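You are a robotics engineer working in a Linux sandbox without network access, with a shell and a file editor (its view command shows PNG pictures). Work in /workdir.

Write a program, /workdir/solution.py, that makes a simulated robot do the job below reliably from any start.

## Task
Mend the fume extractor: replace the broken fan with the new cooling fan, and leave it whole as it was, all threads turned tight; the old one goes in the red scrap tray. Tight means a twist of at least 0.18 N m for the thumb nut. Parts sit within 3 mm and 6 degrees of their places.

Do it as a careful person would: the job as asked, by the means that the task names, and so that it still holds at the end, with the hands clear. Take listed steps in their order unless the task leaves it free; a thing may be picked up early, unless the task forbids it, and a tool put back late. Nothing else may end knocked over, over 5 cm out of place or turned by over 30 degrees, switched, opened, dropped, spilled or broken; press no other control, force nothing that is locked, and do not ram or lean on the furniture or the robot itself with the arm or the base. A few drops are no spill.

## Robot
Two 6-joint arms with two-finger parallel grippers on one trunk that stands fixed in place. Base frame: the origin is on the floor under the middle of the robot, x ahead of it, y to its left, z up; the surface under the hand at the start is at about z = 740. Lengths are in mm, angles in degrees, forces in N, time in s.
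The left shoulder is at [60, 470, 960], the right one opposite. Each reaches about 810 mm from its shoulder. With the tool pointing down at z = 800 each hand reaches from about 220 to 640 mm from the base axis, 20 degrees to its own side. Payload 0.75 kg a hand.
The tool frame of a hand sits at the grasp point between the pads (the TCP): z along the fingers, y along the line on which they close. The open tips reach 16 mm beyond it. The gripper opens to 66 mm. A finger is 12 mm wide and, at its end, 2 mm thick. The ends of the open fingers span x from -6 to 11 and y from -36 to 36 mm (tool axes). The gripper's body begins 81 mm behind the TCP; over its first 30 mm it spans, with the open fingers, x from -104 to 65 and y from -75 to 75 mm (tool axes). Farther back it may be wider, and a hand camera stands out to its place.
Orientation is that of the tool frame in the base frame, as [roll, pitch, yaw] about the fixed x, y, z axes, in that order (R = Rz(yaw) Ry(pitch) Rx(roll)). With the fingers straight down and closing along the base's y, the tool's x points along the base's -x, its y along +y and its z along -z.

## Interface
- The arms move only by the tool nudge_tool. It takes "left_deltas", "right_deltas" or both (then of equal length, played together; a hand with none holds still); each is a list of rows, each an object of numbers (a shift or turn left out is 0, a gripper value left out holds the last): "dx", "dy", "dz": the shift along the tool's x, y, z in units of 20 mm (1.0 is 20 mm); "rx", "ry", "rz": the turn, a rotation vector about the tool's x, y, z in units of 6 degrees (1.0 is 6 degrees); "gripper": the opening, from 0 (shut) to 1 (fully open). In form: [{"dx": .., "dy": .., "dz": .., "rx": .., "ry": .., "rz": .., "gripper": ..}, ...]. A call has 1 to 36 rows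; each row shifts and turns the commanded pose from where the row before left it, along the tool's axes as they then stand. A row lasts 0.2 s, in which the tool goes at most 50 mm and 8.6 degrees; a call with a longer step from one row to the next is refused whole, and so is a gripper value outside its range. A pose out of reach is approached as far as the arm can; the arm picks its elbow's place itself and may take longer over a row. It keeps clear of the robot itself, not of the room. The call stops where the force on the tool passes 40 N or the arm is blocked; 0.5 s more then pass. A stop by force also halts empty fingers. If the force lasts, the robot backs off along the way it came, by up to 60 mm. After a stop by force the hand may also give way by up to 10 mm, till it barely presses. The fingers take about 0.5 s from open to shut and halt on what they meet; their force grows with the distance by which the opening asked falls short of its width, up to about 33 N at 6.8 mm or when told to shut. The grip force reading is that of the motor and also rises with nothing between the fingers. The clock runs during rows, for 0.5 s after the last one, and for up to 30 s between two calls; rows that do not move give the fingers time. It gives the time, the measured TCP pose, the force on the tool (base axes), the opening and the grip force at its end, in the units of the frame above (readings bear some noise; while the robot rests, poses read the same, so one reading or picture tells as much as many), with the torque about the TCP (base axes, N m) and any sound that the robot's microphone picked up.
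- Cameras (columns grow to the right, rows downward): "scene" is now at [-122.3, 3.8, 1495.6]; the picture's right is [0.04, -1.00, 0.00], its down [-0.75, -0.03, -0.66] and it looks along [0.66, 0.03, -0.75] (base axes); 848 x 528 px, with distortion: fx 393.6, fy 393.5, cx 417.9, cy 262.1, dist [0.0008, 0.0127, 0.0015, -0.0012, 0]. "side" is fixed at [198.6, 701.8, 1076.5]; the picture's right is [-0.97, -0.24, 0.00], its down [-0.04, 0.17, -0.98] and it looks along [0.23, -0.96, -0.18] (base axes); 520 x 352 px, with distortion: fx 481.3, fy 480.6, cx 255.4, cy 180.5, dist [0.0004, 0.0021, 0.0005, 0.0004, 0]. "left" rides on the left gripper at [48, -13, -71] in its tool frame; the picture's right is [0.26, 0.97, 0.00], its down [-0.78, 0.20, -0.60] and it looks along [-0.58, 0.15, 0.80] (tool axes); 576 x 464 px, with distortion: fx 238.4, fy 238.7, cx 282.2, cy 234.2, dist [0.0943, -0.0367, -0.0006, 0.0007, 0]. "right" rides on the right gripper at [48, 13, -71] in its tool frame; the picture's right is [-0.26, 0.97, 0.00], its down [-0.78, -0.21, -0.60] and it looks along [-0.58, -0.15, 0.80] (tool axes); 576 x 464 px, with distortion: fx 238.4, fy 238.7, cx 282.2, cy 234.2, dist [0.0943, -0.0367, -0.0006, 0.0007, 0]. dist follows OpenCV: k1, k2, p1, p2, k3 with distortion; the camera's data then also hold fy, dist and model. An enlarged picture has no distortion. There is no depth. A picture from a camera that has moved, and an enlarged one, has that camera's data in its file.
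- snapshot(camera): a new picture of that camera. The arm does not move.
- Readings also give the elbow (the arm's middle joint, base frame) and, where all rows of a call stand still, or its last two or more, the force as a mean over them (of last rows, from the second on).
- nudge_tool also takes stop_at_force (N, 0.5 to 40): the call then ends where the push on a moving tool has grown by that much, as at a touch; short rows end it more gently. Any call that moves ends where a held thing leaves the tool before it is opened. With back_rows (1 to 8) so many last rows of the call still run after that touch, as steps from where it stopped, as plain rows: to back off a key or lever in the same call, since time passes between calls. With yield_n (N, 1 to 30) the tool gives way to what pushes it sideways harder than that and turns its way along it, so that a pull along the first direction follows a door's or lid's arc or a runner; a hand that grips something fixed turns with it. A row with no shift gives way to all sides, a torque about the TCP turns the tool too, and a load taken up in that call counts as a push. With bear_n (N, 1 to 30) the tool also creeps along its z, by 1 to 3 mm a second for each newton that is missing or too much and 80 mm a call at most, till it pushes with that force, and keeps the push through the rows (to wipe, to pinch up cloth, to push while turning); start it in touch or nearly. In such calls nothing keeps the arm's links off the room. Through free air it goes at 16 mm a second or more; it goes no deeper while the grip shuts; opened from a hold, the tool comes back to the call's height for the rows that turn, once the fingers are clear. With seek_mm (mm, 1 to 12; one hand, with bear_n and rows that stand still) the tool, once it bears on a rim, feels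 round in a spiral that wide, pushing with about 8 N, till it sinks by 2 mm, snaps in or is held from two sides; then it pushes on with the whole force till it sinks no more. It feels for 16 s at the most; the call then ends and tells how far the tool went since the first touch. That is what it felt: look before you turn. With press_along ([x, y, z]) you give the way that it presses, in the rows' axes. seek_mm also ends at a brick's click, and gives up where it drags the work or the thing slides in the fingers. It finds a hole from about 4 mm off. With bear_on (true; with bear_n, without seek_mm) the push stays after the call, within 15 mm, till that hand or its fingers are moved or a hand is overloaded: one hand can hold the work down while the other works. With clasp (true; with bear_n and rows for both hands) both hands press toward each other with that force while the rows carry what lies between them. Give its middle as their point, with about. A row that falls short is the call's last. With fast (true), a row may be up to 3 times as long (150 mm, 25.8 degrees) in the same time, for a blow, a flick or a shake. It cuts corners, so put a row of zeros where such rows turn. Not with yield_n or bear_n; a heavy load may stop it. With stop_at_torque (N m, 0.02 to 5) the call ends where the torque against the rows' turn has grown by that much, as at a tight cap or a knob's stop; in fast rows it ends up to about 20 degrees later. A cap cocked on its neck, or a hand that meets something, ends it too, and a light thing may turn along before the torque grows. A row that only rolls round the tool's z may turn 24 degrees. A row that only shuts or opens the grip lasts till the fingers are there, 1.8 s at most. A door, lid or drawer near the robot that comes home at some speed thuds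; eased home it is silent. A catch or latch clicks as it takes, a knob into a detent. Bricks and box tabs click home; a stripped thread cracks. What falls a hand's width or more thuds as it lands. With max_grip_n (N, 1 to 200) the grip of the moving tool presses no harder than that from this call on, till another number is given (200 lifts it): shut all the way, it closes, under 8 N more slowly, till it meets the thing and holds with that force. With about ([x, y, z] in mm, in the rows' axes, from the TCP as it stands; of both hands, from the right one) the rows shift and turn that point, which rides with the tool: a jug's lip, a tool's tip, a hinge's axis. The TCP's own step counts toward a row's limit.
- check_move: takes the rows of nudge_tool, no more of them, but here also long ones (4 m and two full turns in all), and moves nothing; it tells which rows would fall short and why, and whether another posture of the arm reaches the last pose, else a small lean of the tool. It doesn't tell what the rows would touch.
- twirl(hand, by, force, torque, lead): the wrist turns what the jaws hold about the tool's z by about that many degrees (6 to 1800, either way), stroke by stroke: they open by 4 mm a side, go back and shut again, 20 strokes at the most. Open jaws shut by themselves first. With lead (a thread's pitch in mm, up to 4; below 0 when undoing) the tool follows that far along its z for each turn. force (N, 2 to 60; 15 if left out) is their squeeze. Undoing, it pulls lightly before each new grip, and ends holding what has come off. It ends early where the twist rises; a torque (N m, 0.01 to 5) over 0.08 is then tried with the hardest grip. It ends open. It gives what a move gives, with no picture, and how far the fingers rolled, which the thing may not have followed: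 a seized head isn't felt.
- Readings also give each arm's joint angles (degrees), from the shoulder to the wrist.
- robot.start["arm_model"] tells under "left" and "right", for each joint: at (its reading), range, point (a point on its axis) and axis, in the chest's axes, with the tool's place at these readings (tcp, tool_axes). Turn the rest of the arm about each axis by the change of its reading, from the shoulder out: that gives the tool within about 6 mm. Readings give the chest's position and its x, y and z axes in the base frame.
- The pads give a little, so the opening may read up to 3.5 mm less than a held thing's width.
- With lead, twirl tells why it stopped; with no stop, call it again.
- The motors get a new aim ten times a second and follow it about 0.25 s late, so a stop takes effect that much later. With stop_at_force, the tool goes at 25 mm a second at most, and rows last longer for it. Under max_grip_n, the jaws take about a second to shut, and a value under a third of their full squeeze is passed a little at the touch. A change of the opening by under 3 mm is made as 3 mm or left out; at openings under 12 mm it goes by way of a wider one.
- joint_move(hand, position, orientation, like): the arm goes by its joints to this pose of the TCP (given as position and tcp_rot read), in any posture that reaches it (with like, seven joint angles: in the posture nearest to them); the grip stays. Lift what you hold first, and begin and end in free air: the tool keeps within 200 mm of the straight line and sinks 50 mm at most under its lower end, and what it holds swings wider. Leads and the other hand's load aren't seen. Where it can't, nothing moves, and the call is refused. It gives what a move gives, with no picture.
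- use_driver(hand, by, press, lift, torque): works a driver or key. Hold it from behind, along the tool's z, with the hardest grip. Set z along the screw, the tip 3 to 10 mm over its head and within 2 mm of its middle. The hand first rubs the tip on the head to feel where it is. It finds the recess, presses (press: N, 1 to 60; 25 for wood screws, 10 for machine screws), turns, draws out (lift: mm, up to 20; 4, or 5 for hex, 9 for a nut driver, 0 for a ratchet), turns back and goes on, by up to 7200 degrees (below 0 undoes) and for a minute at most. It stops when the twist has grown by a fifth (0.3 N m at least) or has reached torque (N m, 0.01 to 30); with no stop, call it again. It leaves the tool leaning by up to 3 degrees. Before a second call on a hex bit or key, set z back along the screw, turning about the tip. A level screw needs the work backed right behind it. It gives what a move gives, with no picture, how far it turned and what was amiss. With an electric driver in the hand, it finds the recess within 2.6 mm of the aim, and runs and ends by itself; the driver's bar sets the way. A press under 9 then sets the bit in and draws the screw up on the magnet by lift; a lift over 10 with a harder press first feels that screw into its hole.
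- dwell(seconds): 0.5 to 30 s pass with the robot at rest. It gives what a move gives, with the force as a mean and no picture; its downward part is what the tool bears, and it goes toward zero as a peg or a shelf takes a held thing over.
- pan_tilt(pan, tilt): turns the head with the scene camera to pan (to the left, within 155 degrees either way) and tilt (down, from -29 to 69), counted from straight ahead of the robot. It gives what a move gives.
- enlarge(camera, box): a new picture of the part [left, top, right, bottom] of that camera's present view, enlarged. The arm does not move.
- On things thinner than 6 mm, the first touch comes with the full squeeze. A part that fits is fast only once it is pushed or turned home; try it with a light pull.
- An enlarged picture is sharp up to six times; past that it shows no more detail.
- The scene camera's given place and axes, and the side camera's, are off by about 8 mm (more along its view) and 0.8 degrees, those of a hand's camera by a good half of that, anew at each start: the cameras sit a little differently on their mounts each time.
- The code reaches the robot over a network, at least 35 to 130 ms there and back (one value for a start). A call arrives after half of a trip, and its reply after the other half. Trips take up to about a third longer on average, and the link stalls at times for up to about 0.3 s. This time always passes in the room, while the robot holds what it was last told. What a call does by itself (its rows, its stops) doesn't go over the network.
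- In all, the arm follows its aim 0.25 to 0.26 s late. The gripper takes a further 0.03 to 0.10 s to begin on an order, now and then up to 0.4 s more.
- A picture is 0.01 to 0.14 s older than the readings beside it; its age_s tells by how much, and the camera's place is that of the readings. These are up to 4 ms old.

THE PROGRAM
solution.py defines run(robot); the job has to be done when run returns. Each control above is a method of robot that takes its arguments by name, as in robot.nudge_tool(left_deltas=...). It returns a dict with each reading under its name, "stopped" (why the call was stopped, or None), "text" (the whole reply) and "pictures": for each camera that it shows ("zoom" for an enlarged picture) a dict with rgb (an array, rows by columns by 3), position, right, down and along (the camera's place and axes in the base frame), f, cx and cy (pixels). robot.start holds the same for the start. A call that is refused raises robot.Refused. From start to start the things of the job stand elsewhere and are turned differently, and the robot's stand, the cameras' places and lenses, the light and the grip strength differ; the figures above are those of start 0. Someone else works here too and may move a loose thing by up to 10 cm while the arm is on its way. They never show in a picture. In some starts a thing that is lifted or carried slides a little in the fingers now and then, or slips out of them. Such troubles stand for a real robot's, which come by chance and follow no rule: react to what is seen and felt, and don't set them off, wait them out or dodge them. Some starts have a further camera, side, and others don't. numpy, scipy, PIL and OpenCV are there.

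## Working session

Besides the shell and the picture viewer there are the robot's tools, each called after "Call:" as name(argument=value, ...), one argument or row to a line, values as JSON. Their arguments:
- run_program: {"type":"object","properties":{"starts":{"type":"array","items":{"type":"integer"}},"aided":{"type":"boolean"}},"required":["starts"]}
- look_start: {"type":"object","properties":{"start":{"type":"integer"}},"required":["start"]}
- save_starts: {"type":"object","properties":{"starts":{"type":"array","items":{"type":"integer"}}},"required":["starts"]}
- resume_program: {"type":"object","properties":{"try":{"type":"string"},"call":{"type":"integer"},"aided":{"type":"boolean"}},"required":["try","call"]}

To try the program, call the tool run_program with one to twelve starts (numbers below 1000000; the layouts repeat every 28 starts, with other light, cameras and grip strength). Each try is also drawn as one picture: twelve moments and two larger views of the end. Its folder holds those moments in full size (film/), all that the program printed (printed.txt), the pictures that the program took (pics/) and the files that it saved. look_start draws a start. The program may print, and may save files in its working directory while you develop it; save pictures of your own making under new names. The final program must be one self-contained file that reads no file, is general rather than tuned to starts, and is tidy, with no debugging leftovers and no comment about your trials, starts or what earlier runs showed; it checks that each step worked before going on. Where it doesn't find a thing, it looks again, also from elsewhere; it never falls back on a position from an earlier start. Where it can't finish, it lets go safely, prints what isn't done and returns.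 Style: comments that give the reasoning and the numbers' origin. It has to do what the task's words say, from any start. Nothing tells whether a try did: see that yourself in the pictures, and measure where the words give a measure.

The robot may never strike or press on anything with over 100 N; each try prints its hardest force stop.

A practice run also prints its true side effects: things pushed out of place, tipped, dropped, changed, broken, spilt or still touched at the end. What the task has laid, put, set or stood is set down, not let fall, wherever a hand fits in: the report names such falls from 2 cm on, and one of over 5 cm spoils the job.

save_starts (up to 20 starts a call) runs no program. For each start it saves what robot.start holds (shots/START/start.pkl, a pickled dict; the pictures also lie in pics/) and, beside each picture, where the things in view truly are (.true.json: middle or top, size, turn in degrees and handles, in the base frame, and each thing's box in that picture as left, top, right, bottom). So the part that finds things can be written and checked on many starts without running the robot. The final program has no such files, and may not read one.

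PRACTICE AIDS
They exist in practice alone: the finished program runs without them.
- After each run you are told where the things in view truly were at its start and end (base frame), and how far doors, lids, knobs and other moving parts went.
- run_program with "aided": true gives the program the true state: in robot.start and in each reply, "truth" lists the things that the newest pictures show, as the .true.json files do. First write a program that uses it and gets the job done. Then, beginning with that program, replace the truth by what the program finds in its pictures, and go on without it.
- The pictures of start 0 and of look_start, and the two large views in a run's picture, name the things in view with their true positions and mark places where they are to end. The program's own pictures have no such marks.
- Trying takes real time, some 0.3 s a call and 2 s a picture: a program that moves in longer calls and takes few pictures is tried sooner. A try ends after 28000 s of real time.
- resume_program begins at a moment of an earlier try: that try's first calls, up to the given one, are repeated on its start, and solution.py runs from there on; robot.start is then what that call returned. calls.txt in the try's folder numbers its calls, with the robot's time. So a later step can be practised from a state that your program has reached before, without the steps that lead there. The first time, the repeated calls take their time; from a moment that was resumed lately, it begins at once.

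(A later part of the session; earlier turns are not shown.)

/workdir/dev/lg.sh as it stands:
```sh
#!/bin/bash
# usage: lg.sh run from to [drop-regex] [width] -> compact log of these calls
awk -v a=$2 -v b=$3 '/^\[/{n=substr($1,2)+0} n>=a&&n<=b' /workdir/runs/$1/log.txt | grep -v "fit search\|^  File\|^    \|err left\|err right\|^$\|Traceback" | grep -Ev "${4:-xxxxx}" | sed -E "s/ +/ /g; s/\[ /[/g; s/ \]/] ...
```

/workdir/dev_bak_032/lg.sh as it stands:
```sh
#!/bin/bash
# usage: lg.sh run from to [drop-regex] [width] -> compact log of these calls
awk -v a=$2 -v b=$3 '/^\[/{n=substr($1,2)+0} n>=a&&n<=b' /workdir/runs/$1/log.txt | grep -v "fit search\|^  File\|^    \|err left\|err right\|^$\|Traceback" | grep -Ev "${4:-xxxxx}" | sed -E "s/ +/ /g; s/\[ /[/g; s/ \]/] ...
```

```bash
cd /workdir; cat > dev/nl.sh <<'EOF'
#!/bin/bash
# nut log: run from to
/workdir/dev/lg.sh $1 $2 $3 "fit measure" 200 | python3 -c "
import sys,re
out=[]
for l in sys.stdin:
    m=re.match(r'(\d+) [lr] 2 \[([-\d. ]+)\] F \[.*?\] Tz (\S+) gap (\S+)',l)
    if m and 'stopped' not in l: out.append((m[1],m[2],m[3],m[4])); continue
    if out: print(out[0][0],'..',' '.join('%s/%s'%(o[2].replace('0.','.'),o[3]) if k==0 or o[3]!=out[k-1][3] else o[2].replace('0.','.') for k,o in enumerate(out)),'[%s]'%out[-1][1]); out=[]
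    l=re.sub(r'(shroud|filter|grille|fan|tray)\[\S+ ?','',l); l=re.sub(r' F \[.*?\]','',l)
    print(l.strip()[:150])
"
EOF
chmod +x dev/nl.sh; dev/nl.sh 036_start7 376 544 | head -150
```

```text
376 l 32 [306.5 429.6 979.8] Tz 0.04 gap 37.6
377 r 15 [38] [498. -124.3 898.8] Tz 0.0 gap 37.8
378 r 7 [498.7 -123.1 822.] Tz 0.0 gap 37.8
379 fit look thumb nut 0.94 62 [0.4 -2.2 -0.4 0.1 -0.2 0.]
380 r 6 [498.9 -126.1 785.5] Tz -0.04 gap 37.8
381 fit look thumb nut 0.92 61 [-0.3 0.1 0.2 -0.3 0.6 -0.]
382 .. -.01/37.8 .03 [498. -125.7 786.9]
384 r 5 [496.4 -126.3 766.] Tz -0.01 gap 37.8
385 .. -.03/37.8 [497.9 -125. 766.4]
386 r 2 [0] [497.4 -124.9 765.] Tz 0.01 gap 23.1
386 lift right
387 r 6 [498.8 -124.1 781.3] Tz -0.04 gap 23.1
388 fit find_load thumb nut 0.96 47 [1.7 1.2 0.2 -0.4 0.4 -0.]
388 T nut[501,-123,771]/104/0
389 r 14 [377.5 -70.6 898.1] Tz -0.01 gap 23.1
390 r 3 [378.2 -71.3 877.3] Tz -0.03 gap 23.1
391 fit find_load thumb nut 0.88 43 [0. -0. -0. -0.1 -0.3 0.]
391 fit look extractor 0.85 111 [6.7 -3.2 16.8 -4. 0.5 0.1]
391 let_go
391 choose thumb nut ('right', 'lean 0', [array([461.8, -154.1, 748. , -86.9])])
391 set_down right
392 r 19 [458.3 -145.7 898.] Tz 0.02 gap 23.1
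393 r 9 [456.9 -142.1 789.5] Tz 0.01 gap 23.1
394 r 4 [456.6 -142.3 772.] Tz -0.03 gap 23.1
395 r 5 [457.7 -141.4 764.7] Tz 0.04 gap 23.1
395 release right thumb nut
396 r 2 [38] [457.5 -141.6 764.7] Tz -0.02 gap 38.1
397 r 5 [457. -141.8 787.6] Tz -0.03 gap 38.1
398 r 24 [305.8 -412.5 981.1] Tz 0.01 gap 38.1
398 survey
399 fit survey extractor 0.88 615 [4.9 0.5 0. 0.2 -0.2 0.8]
399 fit survey scrap tray 0.79 212 [-1. -0.3 -1.8 -0. -0.3 0.7]
399 fit survey thumb nut 0.88 58 [0.5 -0.7 0.1 -0.3 0.1 0.]
399 choose thumb nut ('right', 'lean 0', [array([462. , -153.4, 748. , -86.9]), array([380.3, -72.3, 835. , -64.7])])
399 grasp right thumb nut
400 r 13 [38] [460.6 -147.4 900.4] Tz 0.01 gap 38.1
401 r 7 [459. -144.7 821.8] Tz -0.05 gap 38.1
402 fit look thumb nut 0.94 62 [-1.4 1.8 -0.7 0.1 0. 0.]
402 T nut[459,-145,755]/14/0
403 r 6 [460.9 -143.7 786.9] Tz -0.03 gap 38.1
404 fit look thumb nut 0.94 62 [-0.6 -0.3 0.6 -0.4 0.3 -0.]
405 r 5 [460.9 -143.2 768.9] Tz 0.02 gap 38.1
406 r 2 [0] [460.8 -143.5 768.8] Tz 0.04 gap 23.1
406 lift right
407 r 6 [461.1 -143.3 782.8] Tz 0.04 gap 23.1
408 fit find_load thumb nut 0.96 45 [0.6 -0.7 0.7 -1. -1.6 0.]
408 T nut[460,-145,769]/11/0
409 r 13 [376.9 -61.8 897.4] Tz -0.03 gap 23.1
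410 r 3 [381.1 -61.5 881.1] Tz -0.01 gap 23.1
411 fit find_load thumb nut 0.88 42 [-0.1 -0.2 0.3 0.6 0.9 0.]
411 fit look extractor 0.99 225 [0.2 -0.4 0.2 0.3 -0.6 -0.6]
411 T nut[379,-62,867]/33/2
411 land right
412 r 4 [382.2 -61.6 870.6] Tz 0.0 gap 23.1
413 fit find_load thumb nut 0.85 41 [0.4 -0.4 0.4 -1. -1.5 0.]
413 fit look extractor 1.00 209 [0.1 -0.5 -0.1 -0. -0.1 -0.]
413 T nut[380,-63,857]/32/1
414 .. .04/23.1 .04 -.01 -.02 -.02 -.03 .0 [381.9 -61.9 862.1]
421 fit find_load thumb nut 0.92 45 [-0.2 -0.3 0. -1.4 0.5 -0.]
421 fit look extractor 0.77 141 [0.1 -1. 2.2 -0.9 -0.2 0.3]
421 T base[351,-4,798]/-65/1 nut[324,55,842]/-25/1 nut[380,-63,848]/32/1
422 r 3 [379.5 -63. 861.7] Tz -0.06 gap 23.1
422 release right thumb nut extractor
423 r 2 [38] [379.7 -62.7 861.7] Tz 0.03 gap 38.1
424 r 5 [380. -62.6 882.5] Tz 0.04 gap 38.1
425 r 24 [38] [379.5 -63.2 909.4] Tz -0.01 gap 38.1
426 fit look extractor 0.93 499 [-0.1 2.5 -1.3 1.1 -0. 0.1]
426 T base[350,-5,797]/-65/0 nut[323,54,842]/-25/0 nut[378,-64,848]/33/0
427 r 5 [378.9 -63.9 881.6] Tz -0.01 gap 38.1
428 fit look extractor 0.88 339 [0.6 1.2 -0. -0.2 0.1 -0.1]
428 LIFT 8.0
428 spin_on right thumb nut
429 r 4 [379.6 -63.1 863.8] Tz -0.04 gap 38.1
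430 r 16 [0] [379.4 -63. 863.] Tz -0.02 gap 23.5
431 r 15 [38] [379.7 -62.7 863.] Tz -0.03 gap 38.5
432 fit look extractor 0.90 293 [-0.1 0.8 0.2 0.1 0.1 0.5]
432 T nut[378,-64,847]/105/0
432 LIFT 8.0
432 spin_on right thumb nut
433 .. -.01/38.5 -.01 [381.6 -64.9 863.5]
435 r 16 [0] [378.8 -62.7 863.1] Tz 0.0 gap 24.4
436 r 15 [38] [378.4 -63.1 863.4] Tz -0.02 gap 38.5
437 fit look extractor 0.91 301 [-0.4 -0.1 0.2 0. 0. -0.5]
437 T nut[378,-64,846]/162/0
437 LIFT 5.0
437 spin_on right thumb nut
438 .. .02/38.5 -.05 [377. -65.3 858.5]
440 r 16 [0] [377. -67.1 858.2] Tz 0.03 gap 23.5
441 r 15 [38] [376.6 -67.1 858.2] Tz 0.03 gap 38.5
442 fit look extractor 0.92 303 [-0.5 1.4 -0.1 0. -0.1 -1.2]
442 T base[349,-7,797]/-66/0 nut[323,53,842]/-27/0 nut[376,-66,845]/-121/0
442 LIFT 3.7
442 spin_on right thumb nut
443 .. .03/38.5 .05 [375.4 -65.1 858.5]
445 r 16 [0] [376.9 -66.4 858.5] Tz 0.05 gap 25.1
446 r 15 [38] [377. -66.3 858.8] Tz 0.0 gap 38.1
447 fit look extractor 0.92 316 [0. 0. -0.1 0. -0. 0.]
447 T base[350,-7,797]/-66/0 nut[324,53,842]/-27/0 nut[376,-66,844]/-63/0
447 LIFT 2.6
447 spin_on right thumb nut
448 .. .04/38.1 .01 [374.7 -64.8 859.1]
450 r 16 [0] [376.8 -65.8 859.] Tz 0.01 gap 23.5
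451 r 15 [38] [377. -66. 859.3] Tz -0.03 gap 38.5
452 fit look extractor 0.92 332 [-0.5 0.6 -0.1 0. 0.1 -0.3]
452 T base[349,-7,797]/-67/0 nut[323,53,842]/-27/0 nut[375,-66,844]/14/0
452 LIFT 2.1
452 spin_on right thumb nut
453 .. -.03/38.5 .04 [374. -65.3 858.]
455 r 16 [0] [375.9 -67.5 857.7] Tz 0.02 gap 25.1
456 r 15 [38] [376.1 -68.3 858.] Tz -0.05 gap 38.1
457 fit look extractor 0.92 307 [-0.3 0.3 0.1 -0.1 -0. -0.5]
457 T nut[324,53,842]/-27/0 nut[374,-67,843]/74/0
457 LIFT 1.5
457 tighten right thumb nut
458 .. .04/38.1 -.04 [374. -67.3 856.9]
460 r 2 [0] [374.2 -67.3 856.8] Tz -0.02 gap 24.6
461 .. .03/24.6 .04/24.4 .01 .02 .0 .08 .07 .06 .03 .08 .05/24.2 .03 .06 .12 .08 .01/23.8 .05/23.1 .05 [374. -69.2 856.4]
479 r 15 [38] [373.5 -69.5 856.7] Tz 0.0 gap 38.3
480 fit look extractor 0.91 305 [0.1 1.2 0.1 0.1 0. -1.]
480 T base[348,-8,797]/-68/0 nut[323,52,842]/-28/0 nut[372,-68,842]/145/0
480 LIFT 0.4
480 tighten right thumb nut
481 .. .0/38.3 [372.2 -69. 856.7]
482 r 2 [0] [371.9 -68.7 856.8] Tz 0.07 gap 24.2
483 .. .01/24.2 .08 .04 .01 .05 .04 .11 .26 .28 .35 .36 [370.9 -68.7 856.8]
494 r 9 [38] [370.8 -68.9 857.1] Tz 0.0 gap 38.1
495 fit look extractor 0.91 337 [-0.3 2.4 0. -0.1 -0.1 -1.4]
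495 T base[346,-9,797]/-70/0 nut[324,52,842]/-30/0 nut[368,-70,842]/-2/0
495 LIFT 2.1
495 spin_on right thumb nut
496 .. -.04/38.1 -.03 [369.3 -71.2 857.]
498 r 16 [0] [373.5 -71.2 857.7] Tz -0.1 gap 21.1 ['stopped in row 6 (right hand): the torque grew by the amount asked']
500 r 3 [38] [374.7 -70.6 857.7] Tz 0.03 gap 37.8
501 fit look extractor 0.74 296 [-0.9 0.1 -0. -0.6 0.1 -1.3]
501 T base[345,-10,797]/-71/0 nut[324,52,842]/-31/0 nut[366,-71,842]/-3/0
501 LIFT 0.6
501 tighten right thumb nut
502 r 3 [368.4 -71.8 855.1] Tz 0.03 gap 37.8
503 .. .01/37.8 [365.7 -72.2 854.3]
504 r 2 [0] [365.8 -72. 854.4] Tz -0.01 gap 23.3
505 .. .51/23.1 .51/23.3 [364.9 -71.3 854.4]
507 r 3 [38] [365.8 -70.1 854.4] Tz 0.0 gap 38.3
508 fit look extractor 0.90 318 [0.9 1.6 -0.1 0.3 -0.1 -0.3]
508 T base[344,-10,797]/-71/0 nut[324,52,842]/-32/0 nut[365,-71,842]/-14/0
508 LIFT 2.1
508 spin_on right thumb nut
509 .. .03/38.3 .01 [367.4 -71.9 857.5]
511 r 16 [0] [377.1 -83.2 862.3] Tz 0.0 gap 0.0 ['stopped in row 10 (right hand): the held thing left the tool']
512 let_go
513 r 2 [38] [381.5 -87.6 861.6] Tz 0.02 gap 37.8
```

```bash
cd /workdir; dev/nl.sh 036_start3 360 445 | grep -v "spin_on\|r 15 \| r 16 .*[0-9]$" | head -70; for r in 0 1 2 3 7 20; do echo "== $r"; dev/nl.sh 036_start$r 200 600 | grep -E "LIFT|STEP|tighten|\.\. .* .* .* .* .* .* .* .* \[" | sed -E 's/^[0-9]+ //; s/ (left|right) thumb nut//; s/LIFT //; s/\.\. .* (\S+ \S+ \S+ \S+ \S+) \[.*/(\1)/' | tr '\n' ' ' | sed 's/STEP/\n/g' | cut -c1-500; done
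```

```text
360 r 5 [381.5 -39.6 879.5] Tz 0.01 gap 38.0
361 fit look extractor 0.86 345 [0.3 0.4 0.1 0.4 0. 0.3]
361 LIFT 8.5
362 r 3 [381.6 -42.2 865.1] Tz 0.01 gap 38.0
363 .. -.02/38.0 [381.5 -42.3 864.4]
366 fit look extractor 0.87 308 [-0. 0.3 0.3 0.2 -0.1 -0.3]
366 T nut[379,-36,847]/-111/0
366 LIFT 5.4
367 .. -.01/38.0 [379.5 -41.7 862.3]
370 fit look extractor 0.91 310 [0.2 0.2 0.1 -0. 0. 0.2]
370 T nut[379,-36,846]/-50/0
370 LIFT 4.4
373 fit look extractor 0.90 312 [-0.4 -0.3 -0.2 0. -0. -0.3]
373 T nut[379,-37,845]/13/0
373 LIFT 3.6
374 .. .0/38.3 .02 [378. -43.7 861.8]
378 fit look extractor 0.87 304 [-0.6 1.3 0.1 0.1 0. -0.8]
378 T base[352,22,797]/-67/0 nut[327,82,842]/48/0 nut[377,-38,844]/70/0
378 LIFT 2.6
379 .. .01/37.6 -.05 [378. -44.9 857.7]
383 fit look extractor 0.89 303 [0.2 0. -0. -0.1 0. -0.1]
383 T nut[377,-38,844]/131/0
383 LIFT 3.7
384 .. -.02/38.0 [378.8 -44.3 860.4]
387 fit look extractor 0.88 306 [0.1 -0.2 0.1 -0.2 -0.1 0.3]
387 T nut[377,-38,843]/-167/0
387 LIFT 2.7
388 .. .0/38.6 [378.9 -43. 860.]
391 fit look extractor 0.90 309 [-0.1 0. 0.1 0. -0. -0.3]
391 T nut[377,-38,842]/-111/0
391 LIFT 1.7
392 .. -.04/38.0 -.05 [378.6 -44.7 858.6]
394 r 16 [0] [373.9 -47.4 859.4] Tz -0.09 gap 10.9 ['stopped in row 13 (right hand): the torque grew by the amount asked']
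396 r 10 [38] [398.9 -65.2 866.1] Tz -0.17 gap 37.0 q6 -144.4
397 fit look extractor 0.76 283 [-1.9 -3.4 2.6 -4.1 -0.1 2.9]
397 T base[353,21,800]/-65/4 nut[322,78,844]/51/4 nut[378,-39,844]/155/4
397 LIFT 2.0
397 tighten right thumb nut
398 r 5 [379. -46. 863.6] Tz 0.03 gap 38.0
399 r 2 [0] [383.4 -46.7 864.7] Tz 0.0 gap 0.0
400 r 3 [38] [384.8 -47.1 865.3] Tz -0.01 gap 38.0
401 fit look extractor 0.83 350 [-3.7 5.2 -4.3 3.1 0.3 -6.4]
401 T base[352,17,797]/-71/0 nut[331,78,842]/44/0 nut[373,-45,842]/149/0
401 LIFT 1.2
401 tighten right thumb nut
402 r 3 [375.2 -51.8 859.9] Tz -0.01 gap 38.0
403 .. -.03/38.0 [374.2 -51.2 859.2]
404 r 2 [0] [373.9 -50.6 859.2] Tz 0.01 gap 24.4
405 .. .15/24.4 .07/23.1 .56/23.4 .43/23.8 [372.6 -50.4 859.2]
409 r 4 [38] [372.9 -49.9 859.4] Tz -0.02 gap 37.6
410 fit look extractor 0.88 320 [0.4 1.1 -0.1 0.4 0. -0.8]
410 T base[351,17,797]/-72/0 nut[331,79,842]/43/0 nut[372,-45,842]/143/0
410 LIFT 1.8
411 .. .02/37.6 .0 [373.5 -49.4 860.]
413 r 16 [0] [385.7 -61.3 859.6] Tz 0.0 gap 0.0 ['stopped in row 6 (right hand): the held thing left the tool']
414 let_go
415 r 2 [38] [385.4 -61.3 859.9] Tz -0.02 gap 38.0
416 r 22 [284. -417.1 981.] Tz 0.0 gap 38.0
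416 survey
417 fit survey extractor 0.87 626 [-0.5 -1.4 0.5 0.2 -0. -0.5]
417 fit survey scrap tray 0.81 223 [0.4 -0.1 0.8 1.3 0.5 -0.]
418 r 29 [38] [374.4 -50.7 904.1] Tz 0.0 gap 38.0
419 fit look extractor 0.92 545 [-0.4 1.2 0.1 -0.2 0.2 0.3]
419 T base[352,17,797]/-72/0 nut[331,78,842]/43/0
420 r 5 [373.4 -51.3 877.2] Tz -0.01 gap 38.0
421 fit look extractor 0.86 379 [-0. 0.5 0.1 0.4 -0. 0.2]
421 LIFT 1.8
422 r 4 [373.1 -50.7 860.] Tz 0.04 gap 38.0
423 r 16 [0] [382.7 -62.8 860.1] Tz 0.01 gap 11.9 ['stopped in row 8 (right hand): the held thing left the tool']
424 let_go
== 0

 8 put the cover back (.0 .0 -.06 -.01 .02) 
 9 screw on the first nut 5.9 5.4 4.4 3.5 2.7 1.6 tighten (.04 .07 .06 .04 .08) 0.6 tighten (.05 .03 .03 .06 .05) -0.3 tighten (.22/22.9 .32/23.1 .26 .29 .38) -0.5 
 10 screw on the second nut (.02 .0 -.03 .04 -.02) 5.5 4.4 3.6 2.7 1.9 1.1 tighten (.04/24.4 .04 .07 -.02 .03) 0.2 tighten (.07 .06/24.7 .09 .04 .08/25.0) -0.1 tighten (.07/23.1 .19 .27 .34 .38) -0.6 
 11 slide the extractor back 
 12 clear the hands 
== 1

 8 put the cover back 
 9 screw on the first nut (-.01 -.01 .04 -.02 -.02) 5.7 5.0 4.2 3.3 2.5 1.6 tighten (.07 .06 .01 .0 .03) 0.5 tighten (.07 .05 .04 .03 .04) -0.2 tighten (.2 .32 .28 .34 .34) -0.3 
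 10 screw on the second nut (.02 -.02 -.04 -.05 .01) 7.4 5.6 4.7 3.8 2.7 1.9 1.1 tighten (.02 .04 .03 .04 .02) 0.2 tighten (.16 .21 .02/24.2 .31/23.0 .43) -0.1 
 11 slide the extractor back 
 12 clear the hands 
== 2
(-.04 -.04 -.02 -.04 -.04) 
 9 screw on the first nut (.06 .06 .03 .05 .05) 5.7 4.9 4.1 3.5 2.5 1.6 0.8 tighten (.03 .04 .03 .05 .01) -0.1 tighten (.14 .16/24.6 .03/23.2 .39/23.0 .39) -0.3 
 10 screw on the second nut (.0 -.02 -.03 -.03 .0) 7.9 5.7 4.4 3.3 2.1 1.4 tighten (.03 .02 .04 .03 .04) 0.8 tighten (.08 -.01 .04 .06 .03) 0.2 tighten (.21 .14/24.6 .08/23.2 .41 .43) 0.0 
 11 slide the extractor back 
 12 clear the hands 
== 3

 9 screw on the first nut 6.4 5.2 4.6 3.4 2.5 1.8 1.0 tighten (.02 .03 .05 .01 .01) -0.1 tighten (.05 .06 .18 .36 .31) -0.2 
 10 screw on the second nut 8.5 5.4 4.4 3.6 2.6 3.7 2.7 1.7 2.0 tighten 1.2 tighten 1.8 1.8 1.4 tighten -0.0 tighten 0.2 
 11 slide the extractor back 
 12 clear the hands 
== 7

 8 put the cover back (-.02 -.03 .02 -.01 .0) 
 9 screw on the first nut 5.3 4.5 3.7 2.8 2.3 1.2 tighten (.09 .07 .06 .09 .03) 0.2 tighten (.06 .06 .07 .1 .03) -0.3 tighten (.15 .18 .26 .3 .34) -0.6 
 10 screw on the second nut 8.0 8.0 5.0 3.7 2.6 2.1 1.5 tighten (.12 .08 .01/23.8 .05/23.1 .05) 0.4 tighten (.11 .26 .28 .35 .36) 2.1 0.6 tighten 2.1 2.4 2.4 2.7 
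== 20

 9 screw on the first nut 5.5 4.6 4.2 3.2 2.4 1.5 tighten (.02 .04 .02 .05 .07) 0.4 tighten (.04 .07 .05 .02 .05) -0.2 tighten (.0 .07 .1 .07 .11) -1.2 tighten -0.2 
 10 screw on the second nut 7.7 5.4 4.6 3.6 3.2 2.0 2.7 0.8 tighten (.09 .12 .25 .43 .39) 0.4 
 11 slide the extractor back 
 12 clear the hands 
```

```bash
cd /workdir/dev; wc -l p*.py h.py; cat p8_job.py
```

```text
   83 p1_geom.py
  325 p2_vision.py
   45 p3_kin.py
  140 p4_shapes.py
  281 p5_hand.py
  252 p6_bench.py
  162 p7_plan.py
  505 p8_job.py
   78 h.py
 1871 total


# ----------------------------------------------------------------------------------------------
# The job
# ----------------------------------------------------------------------------------------------

FIRM, GENTLE = 200.0, 15.0  # grip limits in N: none, and enough to spin a free nut
TOUCHING = np.zeros(3)  # the force for a move that may touch but isn't to push
TRIES = 5
STROKE = 300.0  # the wrist rolls 175 degrees either way; a stroke moves a nut by 0.8 mm
TWIST = 0.29  # N m, read twice; the joint's friction and the noise take up to 0.08 of that, and 0.18 is asked


class Job:
    def __init__(self, robot):
        self.bench = Bench(robot)
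        self.plan = Planner(self.bench)
        self.home = None  # where the extractor stood at first
        self.fan_side = None  # the seat of the broken fan

    # -- getting about

    def rise(self, hand):
        """The way straight up to the height for travel, drawing in if the arm would be too stretched there."""
        top = raised(hand.pose())
        top[:3, 3] -= max(6 - hand.slack(top), 0) * 1.2 * unit(hand.wrist(top) * [1, 1, 0])
        return [top] if hand.pose()[2, 3] < TRAVEL_Z - 5 else []

    def park(self, hand):
        """Beside the board, out of the other hand's and the scene camera's way."""
        goal = upright((310, 420 * hand.side, 980), -10 * hand.side) @ DOWN
        if norm(hand.miss(goal)) > 40:
            hand.move(*self.rise(hand), goal, step=40)

    def travel(self, hand, goal, opening=None):
        """Come down on the goal from above."""
        for other in self.bench.hands:
            if other is not hand:
                self.park(other)
        hand.move(*self.rise(hand), raised(goal), opening=opening, step=35 if self.bench.load(hand) is None else 20)
        if goal[2, 3] < TRAVEL_Z:
            hand.move(goal, step=15)

    def survey(self, *things):
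        """Find the loose things: with the scene camera, and what that doesn't show with the hands' cameras."""
        bench = self.bench
        for hand in bench.hands:
            self.park(hand)
        points = bench.board_points(50, 20)
        missing = bench.survey(bench.scene_view([points, points + 100 * UP]), things or bench.loose())
        for hand, x in [(hand, x) for x in (420, 320) for hand in bench.hands[::-1]]:
            if missing:
                self.travel(hand, self.lookout(hand, x, 160, bench.board))
                missing = bench.survey(hand.view(), missing)
        if missing:
            raise Trouble(f"the {missing[0].name} was not found")

    def lookout(self, hand, x, y, target):
        """A pose high over the hand's side of the board, the camera looking toward the target."""
        way = target[:2, 3] - (x, y * hand.side)
        return upright((x, y * hand.side, 930), np.degrees(np.arctan2(way[1], way[0]))) @ DOWN

    def calibrate(self, hand):
        """Learn how the hand's camera sits, and how far the arm is from its readings."""
        base = self.bench.base
        x, y = base.pose()[:2, 3]
        for nearer, aside in ((0, 140), (90, 130), (140, 40), (40, 190)):
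            self.travel(hand, self.lookout(hand, min(x, 430) - nearer, y * hand.side + aside, base.pose()), opening=66)
            try:
                hand.find_fingers()
                return self.bench.look(hand, base, within=45, least=0.7)  # 6 degrees at 250 mm, and 15 mm
            except Trouble as trouble:
                print(f"Looking from elsewhere, since {trouble}.")
        raise Trouble(f"the {hand.name} hand's camera could not be calibrated")

    def get_ready(self):
        bench = self.bench
        for hand in bench.hands:
            hand.rebase()
            self.park(hand)
        bench.level_scene()
        self.survey(bench.base)
        for hand in bench.hands:
            self.calibrate(hand)
        self.survey()
        self.home = bench.base.pose()

    # -- taking and leaving things

    def grasp(self, hand, thing, tool):
        """Bring the tool to this pose on the thing, looking on the way down, and take hold."""
        bench, root = self.bench, thing.root()
        grip = inv(thing.pose()) @ tool
        clear = thing.shape().tops[:, 2].max() - grip[2, 3] + TIP + 9  # the tips are then 9 mm above it
        self.travel(hand, shift(z=clear + 35) @ tool, self.plan.opening(thing))
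        bench.look(hand, root)
        hand.place(shift(z=clear) @ thing.pose() @ grip, within=2, height=3, tries=2)
        view = bench.look(hand, root)
        if root is not thing:
            bench.measure(view, thing, [1.5, 1.5, 3, 2, 2, 2 if thing.period else 0])
        hand.place(shift(z=clear) @ thing.pose() @ grip, within=1.2, height=4, tries=2)
        hand.move(thing.pose() @ grip, step=6, force=TOUCHING)
        if abs(hand.miss(thing.pose() @ grip)[2]) > 2:
            hand.move(thing.pose() @ grip, force=TOUCHING)
        if hand.miss(thing.pose() @ grip)[2] > 4.5:
            raise Trouble(f"the fingers did not get down beside the {thing.name}")
        hand.play([hand.rest(), 0], max_grip_n=FIRM)
        if not self.holds(hand, thing):
            raise Trouble(f"the fingers did not close on the {thing.name}")
        thing.put(hand, inv(hand.pose()) @ thing.pose())
        root.doubt = np.maximum(root.doubt, [1, 1, 0, 0, 0, 1])

    def holds(self, hand, thing):
        """The pads give a little, so the gap may read 3.5 mm less than the thing's width."""
        width = 2 * (self.bench.stack if thing is self.bench.base else thing).half[1]
        return width - 4 < hand.gap() < width + 2.5

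    def lift(self, hand, height):
        """Straight up and slowly, to clear pegs and studs."""
        hand.move(shift(z=height) @ hand.pose(), step=4, force=UP * 0.5)

    def release(self, hand, thing, host=None):
        """Open and go up till the fingers are clear."""
        bench = self.bench
        pose = thing.pose()
        hand.play([hand.rest(), self.plan.opening(thing)])
        if host is None:
            bench.lay(thing, pose, 2)
        else:
            thing.put(host, inv(host.pose()) @ pose)
            host.doubt = np.maximum(host.doubt, [1, 1, 0, 0, 0, 1])
        top = pose[2, 3] + thing.shape().tops[:, 2].max()
        hand.move(shift(z=top + TIP + 12 - hand.pose()[2, 3]) @ hand.pose(), step=7, force=TOUCHING)

    def pick(self, thing, stop, grips=GRIPS):
        """Take the thing so that it can be left at the stop, if need be by way of a free spot.

        Gives the hand and the pose that was chosen at the stop."""
        choice = self.plan.fetch(thing, grips, stop)
        if choice is None:
            choice = self.plan.fetch(thing, GRIPS, self.plan.relay(thing, grips, stop))
            if choice is None:
                raise Trouble(f"no hand can take the {thing.name}")
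            self.set_down(*self.take(thing, *choice))
            choice = self.plan.fetch(thing, grips, stop)
            if choice is None:
                raise Trouble(f"no hand can bring the {thing.name} to its place")
        return self.take(thing, *choice)

    def take(self, thing, hand, grip, poses):
        on_studs = thing is self.bench.stack and thing.host is self.bench.base
        self.grasp(hand, thing, poses[0] @ grip)
        self.lift(hand, 68 if on_studs else 16)
        self.bench.look(hand)
        return hand, poses[1]

    def put_aside(self, hand, looking=True):
        """Set the hand's load down on the nearest free spot."""
        thing = self.bench.load(hand)
        choice = self.plan.choose(thing, [inv(thing.local)], self.plan.free_spots(thing, thing.pose()[:3, 3]), hands=[hand])
        if choice is None:
            raise Trouble(f"there is no room for the {thing.name}")
        self.set_down(hand, choice[2][0], looking=looking)

    def set_down(self, hand, pose, host=None, looking=True):
        """Leave the hand's load at this pose on the board, or in the tray."""
        bench, thing = self.bench, self.bench.load(hand)
        local = pose if host is None else inv(host.pose()) @ pose

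        def at(height):
            return shift(z=height) @ (local if host is None else host.pose() @ local) @ inv(thing.local)
        self.travel(hand, at(25 if host is None else 55))
        if looking:
            bench.look(hand, host)
        hand.move(at(8), step=8)
        hand.move(at(-3), step=3, force=TOUCHING)
        self.release(hand, thing, host)
        if looking:
            view = bench.look(hand, thing.root())
            if host is not None:
                bench.measure(view, thing, [5, 5, 3, 3, 3, 5], reach=10)

    def land(self, hand, seat, top, observe):
        """Lower the load onto pins whose tips are `top` mm over its seat, till it is well on them.

        Their tips guide it from about 1.5 mm off. Where it stays up, the soft arm presses with 6 N at most."""
        base, thing = self.bench.base, self.bench.load(hand)
        ends = np.outer(SIDES, [0.8 * thing.half[0] * bool(thing.period), 0, 0])

        def tips():
            return base.pose() @ shift(z=top) @ seat

        def offsets():
            return apply(inv(tips()) @ thing.pose(), ends) - ends

        def is_on():
            observe()
            return offsets()[:, 2].max() < -2
        for _ in range(6):
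            hand.place(shift(z=5) @ tips() @ inv(thing.local), step=4, within=2, height=2.5, tries=2)
            for _ in range(5):
                observe()
                if np.linalg.norm(offsets()[:, :2], axis=1).max() < 0.8:
                    break
                hand.trim(thing.pose(), tips())
            for _ in range(int((offsets()[:, 2].mean() + 10) / 1.5)):
                if offsets()[:, 2].mean() > -3.5:
                    hand.trim(thing.pose(), tips(), sink=1.5)
            if is_on():
                return
            if thing is not self.bench.stack:  # that would swing in the fingers once one end had found its stud
                hand.seek()
                if is_on():
                    return
            hand.move(shift(z=7 - offsets()[:, 2].min()) @ hand.pose(), step=3, force=TOUCHING)
        raise Trouble(f"the {thing.name} does not go on its pins")

    # -- sliding the extractor

    def slide(self, goal):
        """At 10 N it is too heavy to carry, so it is slid, with 6 N of its weight taken off its rubber feet."""
        bench, base = self.bench, self.bench.base
        choice = self.plan.slide_plan(goal)
        if choice is None:
            raise Trouble("the extractor can't be slid to its place")
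        hand, grip = choice
        self.grasp(hand, base, base.pose() @ grip)
        for pull in (4, 6, 8, 10, 12, 14):  # the soft arm stops 2.5 mm short for each newton that is missing
            start = levelled(base.pose(), BOARD_Z)
            if near(start, goal, 8, 6):
                break
            way = goal[:3, 3] - start[:3, 3]
            count = int(max(norm(way) / 5, angle_of(inv(start) @ goal) / 2.5)) + 1
            hand.move(*(between(start, goal, k / count) @ inv(base.local) for k in range(1, count + 1)),
                      force=min(pull, norm(way) / 1.5) * unit(way) + 6 * UP)
        self.release(hand, base)
        bench.look(hand, base, within=30)

    def make_room(self):
        """Bring the extractor within reach, and the new fan out of its way first if it has to be."""
        bench, fan = self.bench, self.bench.new_fan
        for _ in range(5):
            goal = self.plan.working_pose()
            if goal is None:
                self.set_down(*self.pick(fan, self.plan.free_spots(fan, (bench.tray.pose()[:3, 3] + fan.pose()[:3, 3]) / 2)))
            elif near(bench.base.pose(), goal, 10, 8):
                return
            else:
                self.slide(goal)
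        raise Trouble("the extractor could not be brought within reach")

    def slide_home(self):
        for _ in range(4):
            if near(self.bench.base.pose(), self.home, 20, 12):  # 50 mm and 30 degrees would be out of place
                return
            self.slide(self.home)
        raise Trouble("the extractor did not slide back")

    # -- the nuts

    def nut_hand(self, side):
        tool = self.bench.base.pose() @ nut_seat(side) @ NUT_GRIP
        return max(self.bench.hands, key=lambda hand: hand.slack(tool))

    def stroke_start(self, hand, nut, angle):
        """The tool on the nut, rolled back by half of the coming stroke."""
        tool = levelled(nut.pose(), nut.pose()[2, 3]) @ NUT_GRIP
        return upright(nut.pose()[:3, 3], hand.bearing(tool) + angle / 2) @ NUT_GRIP

    def nut_lift(self, hand, side):
        """Look how many mm the nut stands above the grille."""
        bench, nut = self.bench, self.bench.nuts[side]
        bench.base.doubt = np.maximum(bench.base.doubt, [0.7, 0.7, 0, 0, 0, 1])
        bench.measure(bench.look(hand, bench.base, without=nut), nut, [1, 1, 4, 0.5, 0.5, 0])
        lift = (inv(nut_seat(side)) @ nut.local)[2, 3]
        nut.local = shift(*nut.local[:3, 3])
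        return lift

    def reach_nut(self, hand, side, angle):
        nut = self.bench.nuts[side]
        self.travel(hand, shift(z=45) @ self.stroke_start(hand, nut, angle), self.plan.opening(nut))
        self.bench.look(hand, self.bench.base)
        hand.place(shift(z=18) @ self.stroke_start(hand, nut, angle), within=2, height=3, tries=2)
        return self.nut_lift(hand, side)

    def comes_off(self, hand, side):
        """Pull at the gripped nut, too lightly to lift the extractor; let go of it if it doesn't follow."""
        bench, nut, seated = self.bench, self.bench.nuts[side], hand.pose()
        on_stud = nut.local
        nut.put(hand, NUT_GRIP)
        try:
            hand.move(shift(z=8) @ seated, step=3, force=TOUCHING)
            bench.look(hand, bench.base)
            if (inv(bench.base.pose() @ nut_seat(side)) @ nut.pose())[2, 3] > 10:
                return True
        except Trouble as trouble:
            print(f"Taking hold of the nut anew, since {trouble}.")
        nut.put(bench.base, on_stud)
        hand.move(seated, step=3, force=TOUCHING)
        hand.play([hand.rest(), self.plan.opening(nut)])
        return False

    def unscrew(self, side):
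        bench, nut, hand = self.bench, self.bench.nuts[side], self.nut_hand(side)
        if nut.host is not bench.base:
            return
        lift, spare = self.reach_nut(hand, side, -STROKE), 4
        for _ in range(20):
            hand.place(self.stroke_start(hand, nut, -STROKE), tries=2)
            aim = hand.rest()
            # The thread lets go at a lift of about 6 mm: four strokes after 4.4 mm it surely has.
            spare -= lift > 4.4
            if spare > 0:
                hand.play([aim, 0, hand.rolled(aim, -STROKE), self.plan.opening(nut), aim], max_grip_n=FIRM if lift < 0.5 else GENTLE)
                lift = self.nut_lift(hand, side)
                continue
            hand.play([aim, 0, hand.rolled(aim, -STROKE)], max_grip_n=GENTLE)
            if self.comes_off(hand, side):
                self.lift(hand, 10)
                return self.put_aside(hand)
            lift, spare = self.reach_nut(hand, side, -STROKE), 3
        raise Trouble("the nut does not come undone")

    def screw_on(self, side):
        bench, nut, base = self.bench, self.bench.nuts[side], self.bench.base
        if nut.host is not base:
            hand, pose = self.pick(nut, Stop(nut.turns(base.pose() @ nut_seat(side)), base), [NUT_GRIP])
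            seat = inv(base.pose()) @ pose
            self.travel(hand, pose @ shift(z=26) @ inv(nut.local))
            bench.look(hand, base)
            # The stud stands 12 mm out of the grille, and the nut drops to 5.6 mm before its thread bears.
            self.land(hand, seat, 12, lambda: bench.look(hand, base))
            hand.move(base.pose() @ seat @ shift(z=3) @ inv(nut.local), step=2.5, force=TOUCHING)
            self.release(hand, nut, base)
        hand, snug = self.nut_hand(side), False
        lift = self.reach_nut(hand, side, STROKE)
        for _ in range(20):
            if lift > 1.6 and not snug:  # room for a stroke, though the camera be out by 0.6 mm
                snug, tight = self.spin_on(hand, nut), False
            else:
                snug, tight = False, self.tighten(hand, nut)
            lift = self.nut_lift(hand, side)
            if tight and lift < 1.5:
                return hand.move(shift(z=30) @ hand.pose(), step=10)
        raise Trouble("the nut does not come tight")

    def spin_on(self, hand, nut):
        """One quick, light stroke; tells whether the nut got hard to turn before its end."""
        hand.place(self.stroke_start(hand, nut, STROKE), tries=2)
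        aim = hand.rest()
        pressed = aim + hand.pushing(aim, -3 * UP)
        snug = hand.play([aim, 0, pressed, hand.rolled(pressed, STROKE)], max_grip_n=GENTLE, stop_at_torque=0.15)
        back = hand.rest()
        hand.play([back, self.plan.opening(nut), np.r_[back[:5], aim[5]]])
        return snug

    def tighten(self, hand, nut):
        """One stroke with the full grip, in steps that shrink as the twist grows; tells whether the nut is tight.

        Once it is snug the twist grows by 0.016 N m a degree, and at 0.45 N m the whole extractor would turn."""
        hand.place(self.stroke_start(hand, nut, STROKE) @ shift(-1), tries=2)  # nearer the middle of the pads
        first = hand.rest()
        hand.play([first, 0], max_grip_n=FIRM)
        start, turned, twists = hand.pose(), 0.0, [0.0, 0.0]
        while turned < STROKE - 10 and min(twists[-2:]) < TWIST and self.holds(hand, nut) and norm(hand.miss(start)[:2]) < 6:
            step = np.clip(55 * (TWIST + 0.06 - twists[-1]), 2.0, 20.0)
            hand.play([hand.rolled(hand.aim, step)] * 2)
            turned += step
            twists.append(hand.read("torque")[2])
        tight = min(twists[-2:]) >= TWIST and self.holds(hand, nut)
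        back = hand.rest()
        hand.play([back, self.plan.opening(nut), np.r_[back[:5], first[5]]])
        return tight

    # -- the cover and the fans

    def open_cover(self):
        bench, stack = self.bench, self.bench.stack
        if stack.host is bench.base:
            self.set_down(*self.pick(stack, self.plan.free_spots(stack, stack.pose()[:3, 3])))

    def find_broken(self):
        bench, base = self.bench, self.bench.base
        for hand in bench.hands:
            self.park(hand)
        view = bench.scene_view(apply(base.pose(), [(120 * x, 70 * y, z) for x, y in SQUARE for z in (0, 100)]))
        broken = [side for side in SIDES if not bench.is_white(view, base.pose() @ fan_seat(side))]
        if len(broken) != 1:
            raise Trouble("it is not plain which fan is broken")
        self.fan_side = broken[0]
        bench.old_fan.put(base, fan_seat(self.fan_side))
        bench.kept_fan.put(base, fan_seat(-self.fan_side))

    def scrap_fan(self):
        bench = self.bench
        if bench.old_fan.host is not bench.tray:
            poses = [bench.tray.pose() @ shift(z=TRAY_FLOOR) @ turn("z", a) for a in range(0, 360, 15)]
            self.set_down(*self.pick(bench.old_fan, Stop(poses, bench.tray)), bench.tray)

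    def fit_fan(self):
        bench, base, fan = self.bench, self.bench.base, self.bench.new_fan
        hand, pose = self.pick(fan, Stop(fan.turns(base.pose() @ fan_seat(self.fan_side)), base))
        seat = inv(base.pose()) @ pose
        # The fans stand only 1 mm apart, so it passes its neighbour's top 3 mm farther out.
        for height in (70, 30, 14):
            goal = base.pose() @ shift(3 * self.fan_side, 0, height) @ seat @ inv(fan.local)
            if height == 70:
                self.travel(hand, goal)
            else:
                hand.move(goal, step=8)
            bench.look(hand, base)
        self.land(hand, seat, 6, lambda: bench.look(hand, base))  # the pegs are 6 mm high
        hand.move(base.pose() @ seat @ shift(z=-3) @ inv(fan.local), step=2.5, force=TOUCHING)
        self.release(hand, fan, base)
        bench.measure(bench.look(hand, base, without=fan), fan, [3, 3, 4, 4, 4, 4])
        off = inv(seat) @ fan.local
        if norm(off[:3, 3]) > 2 or angle_of(off) > 4:
            raise Trouble("the new fan does not sit on its pegs")
        fan.local = seat

    def watch_cover(self):
        """The cover hides the base from its own hand's camera, so two other cameras compare them.

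        Neither tells distance well, but they look from different sides."""
        bench, base, stack = self.bench, self.bench.base, self.bench.stack
        hand, guess = stack.host, stack.pose()
        points = [apply(t.pose(), [(x * t.half[0], y * t.half[1], z) for x, y in SQUARE for z in (0, 50)]) for t in (base, stack)]
        information, pull = [], []
        for view, tilt in ((bench.scene_view(points), 0.15), (bench.other(hand).close_view(points), 3)):
            hiders = view.hiders + [(make_jaws(hand.gap()).joined(GRIPPER), inv(view.pose) @ hand.pose())]
            fit = sight(bench.masked(view, hiders, base), base.shape(True), base.shape(), base.pose(), 20, [10, 10, 10, tilt, tilt, 3])
            if fit.share > GOOD_FIT:
                view.pose = base.pose() @ inv(fit.pose) @ view.pose
                fit = sight(bench.masked(view, hiders, stack), PLAIN_STACK, STACK, guess, 8, [4, 4, 4, 3, 3, 3])
            if fit.share > GOOD_FIT:
                information.append(fit.information)
                pull.append(fit.information @ twist(inv(guess) @ fit.pose))
        if not information:
            raise Trouble("the cover can't be made out from the side")
        stiffness = np.diag(1 / np.r_[5, 5, 2, np.radians([3, 3, 3])] ** 2)
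        stack.local = stack.local @ untwist(np.linalg.solve(sum(information) + stiffness, sum(pull)))

    def close_cover(self):
        bench, base, stack = self.bench, self.bench.base, self.bench.stack
        if stack.host is base:
            return
        hand, pose = self.pick(stack, Stop([base.pose() @ STACK_SEAT], base))
        self.travel(hand, pose @ shift(z=76) @ inv(stack.local))
        watcher, (x, y) = bench.other(hand), pose[:2, 3]
        watcher.move(self.lookout(watcher, x - 30, y * watcher.side + 270, pose) @ shift(z=20) @ turn("y", 18), step=40)
        self.watch_cover()
        self.land(hand, STACK_SEAT, STUD_TOP - DECK_Z, self.watch_cover)
        for height in (30, -3):
            hand.move(base.pose() @ STACK_SEAT @ shift(z=height) @ inv(stack.local), step=3, force=TOUCHING)
            self.watch_cover()
        if not near(stack.pose(), base.pose() @ STACK_SEAT, 3.5, 3):
            raise Trouble("the cover does not go down on the studs")
        self.release(hand, stack, base)
        stack.local = STACK_SEAT

    # -- the whole

    def let_go(self):
        """Put down what is still held, note what has slipped out, and take the hands out of the way."""
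        bench = self.bench
        for hand in bench.hands:
            thing = bench.load(hand)
            if thing is bench.base:
                self.release(hand, thing)
            elif thing is not None and self.holds(hand, thing):
                self.put_aside(hand, looking=False)
            elif thing is not None:
                bench.lay(thing, levelled(thing.pose(), BOARD_Z), 10)
            if hand.gap() < 36:
                hand.play([hand.rest(), 38])
        for hand in sorted(bench.hands, key=lambda hand: -hand.pose()[2, 3]):
            self.park(hand)

    def attempt(self, step):
        """Do a step; after trouble, let go, see where things are now and try it again."""
        for left in range(TRIES)[::-1]:
            try:
                return step()
            except Trouble as trouble:
                if not left:
                    raise
                print(f"Trying again, since {trouble}.")
            self.let_go()
            if self.home is not None:
                self.survey()

    def steps(self):
        return [("find the things", self.get_ready),
                ("bring the extractor within reach", self.make_room),
                ("take off the first nut", lambda: self.unscrew(-1)),
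                ("take off the second nut", lambda: self.unscrew(1)),
                ("lift off the cover", self.open_cover),
                ("find the broken fan", self.find_broken),
                ("put the broken fan in the scrap tray", self.scrap_fan),
                ("fit the new fan", self.fit_fan),
                ("put the cover back", self.close_cover),
                ("screw on the first nut", lambda: self.screw_on(1)),
                ("screw on the second nut", lambda: self.screw_on(-1)),
                ("slide the extractor back", self.slide_home),
                ("clear the hands", self.survey)]
```

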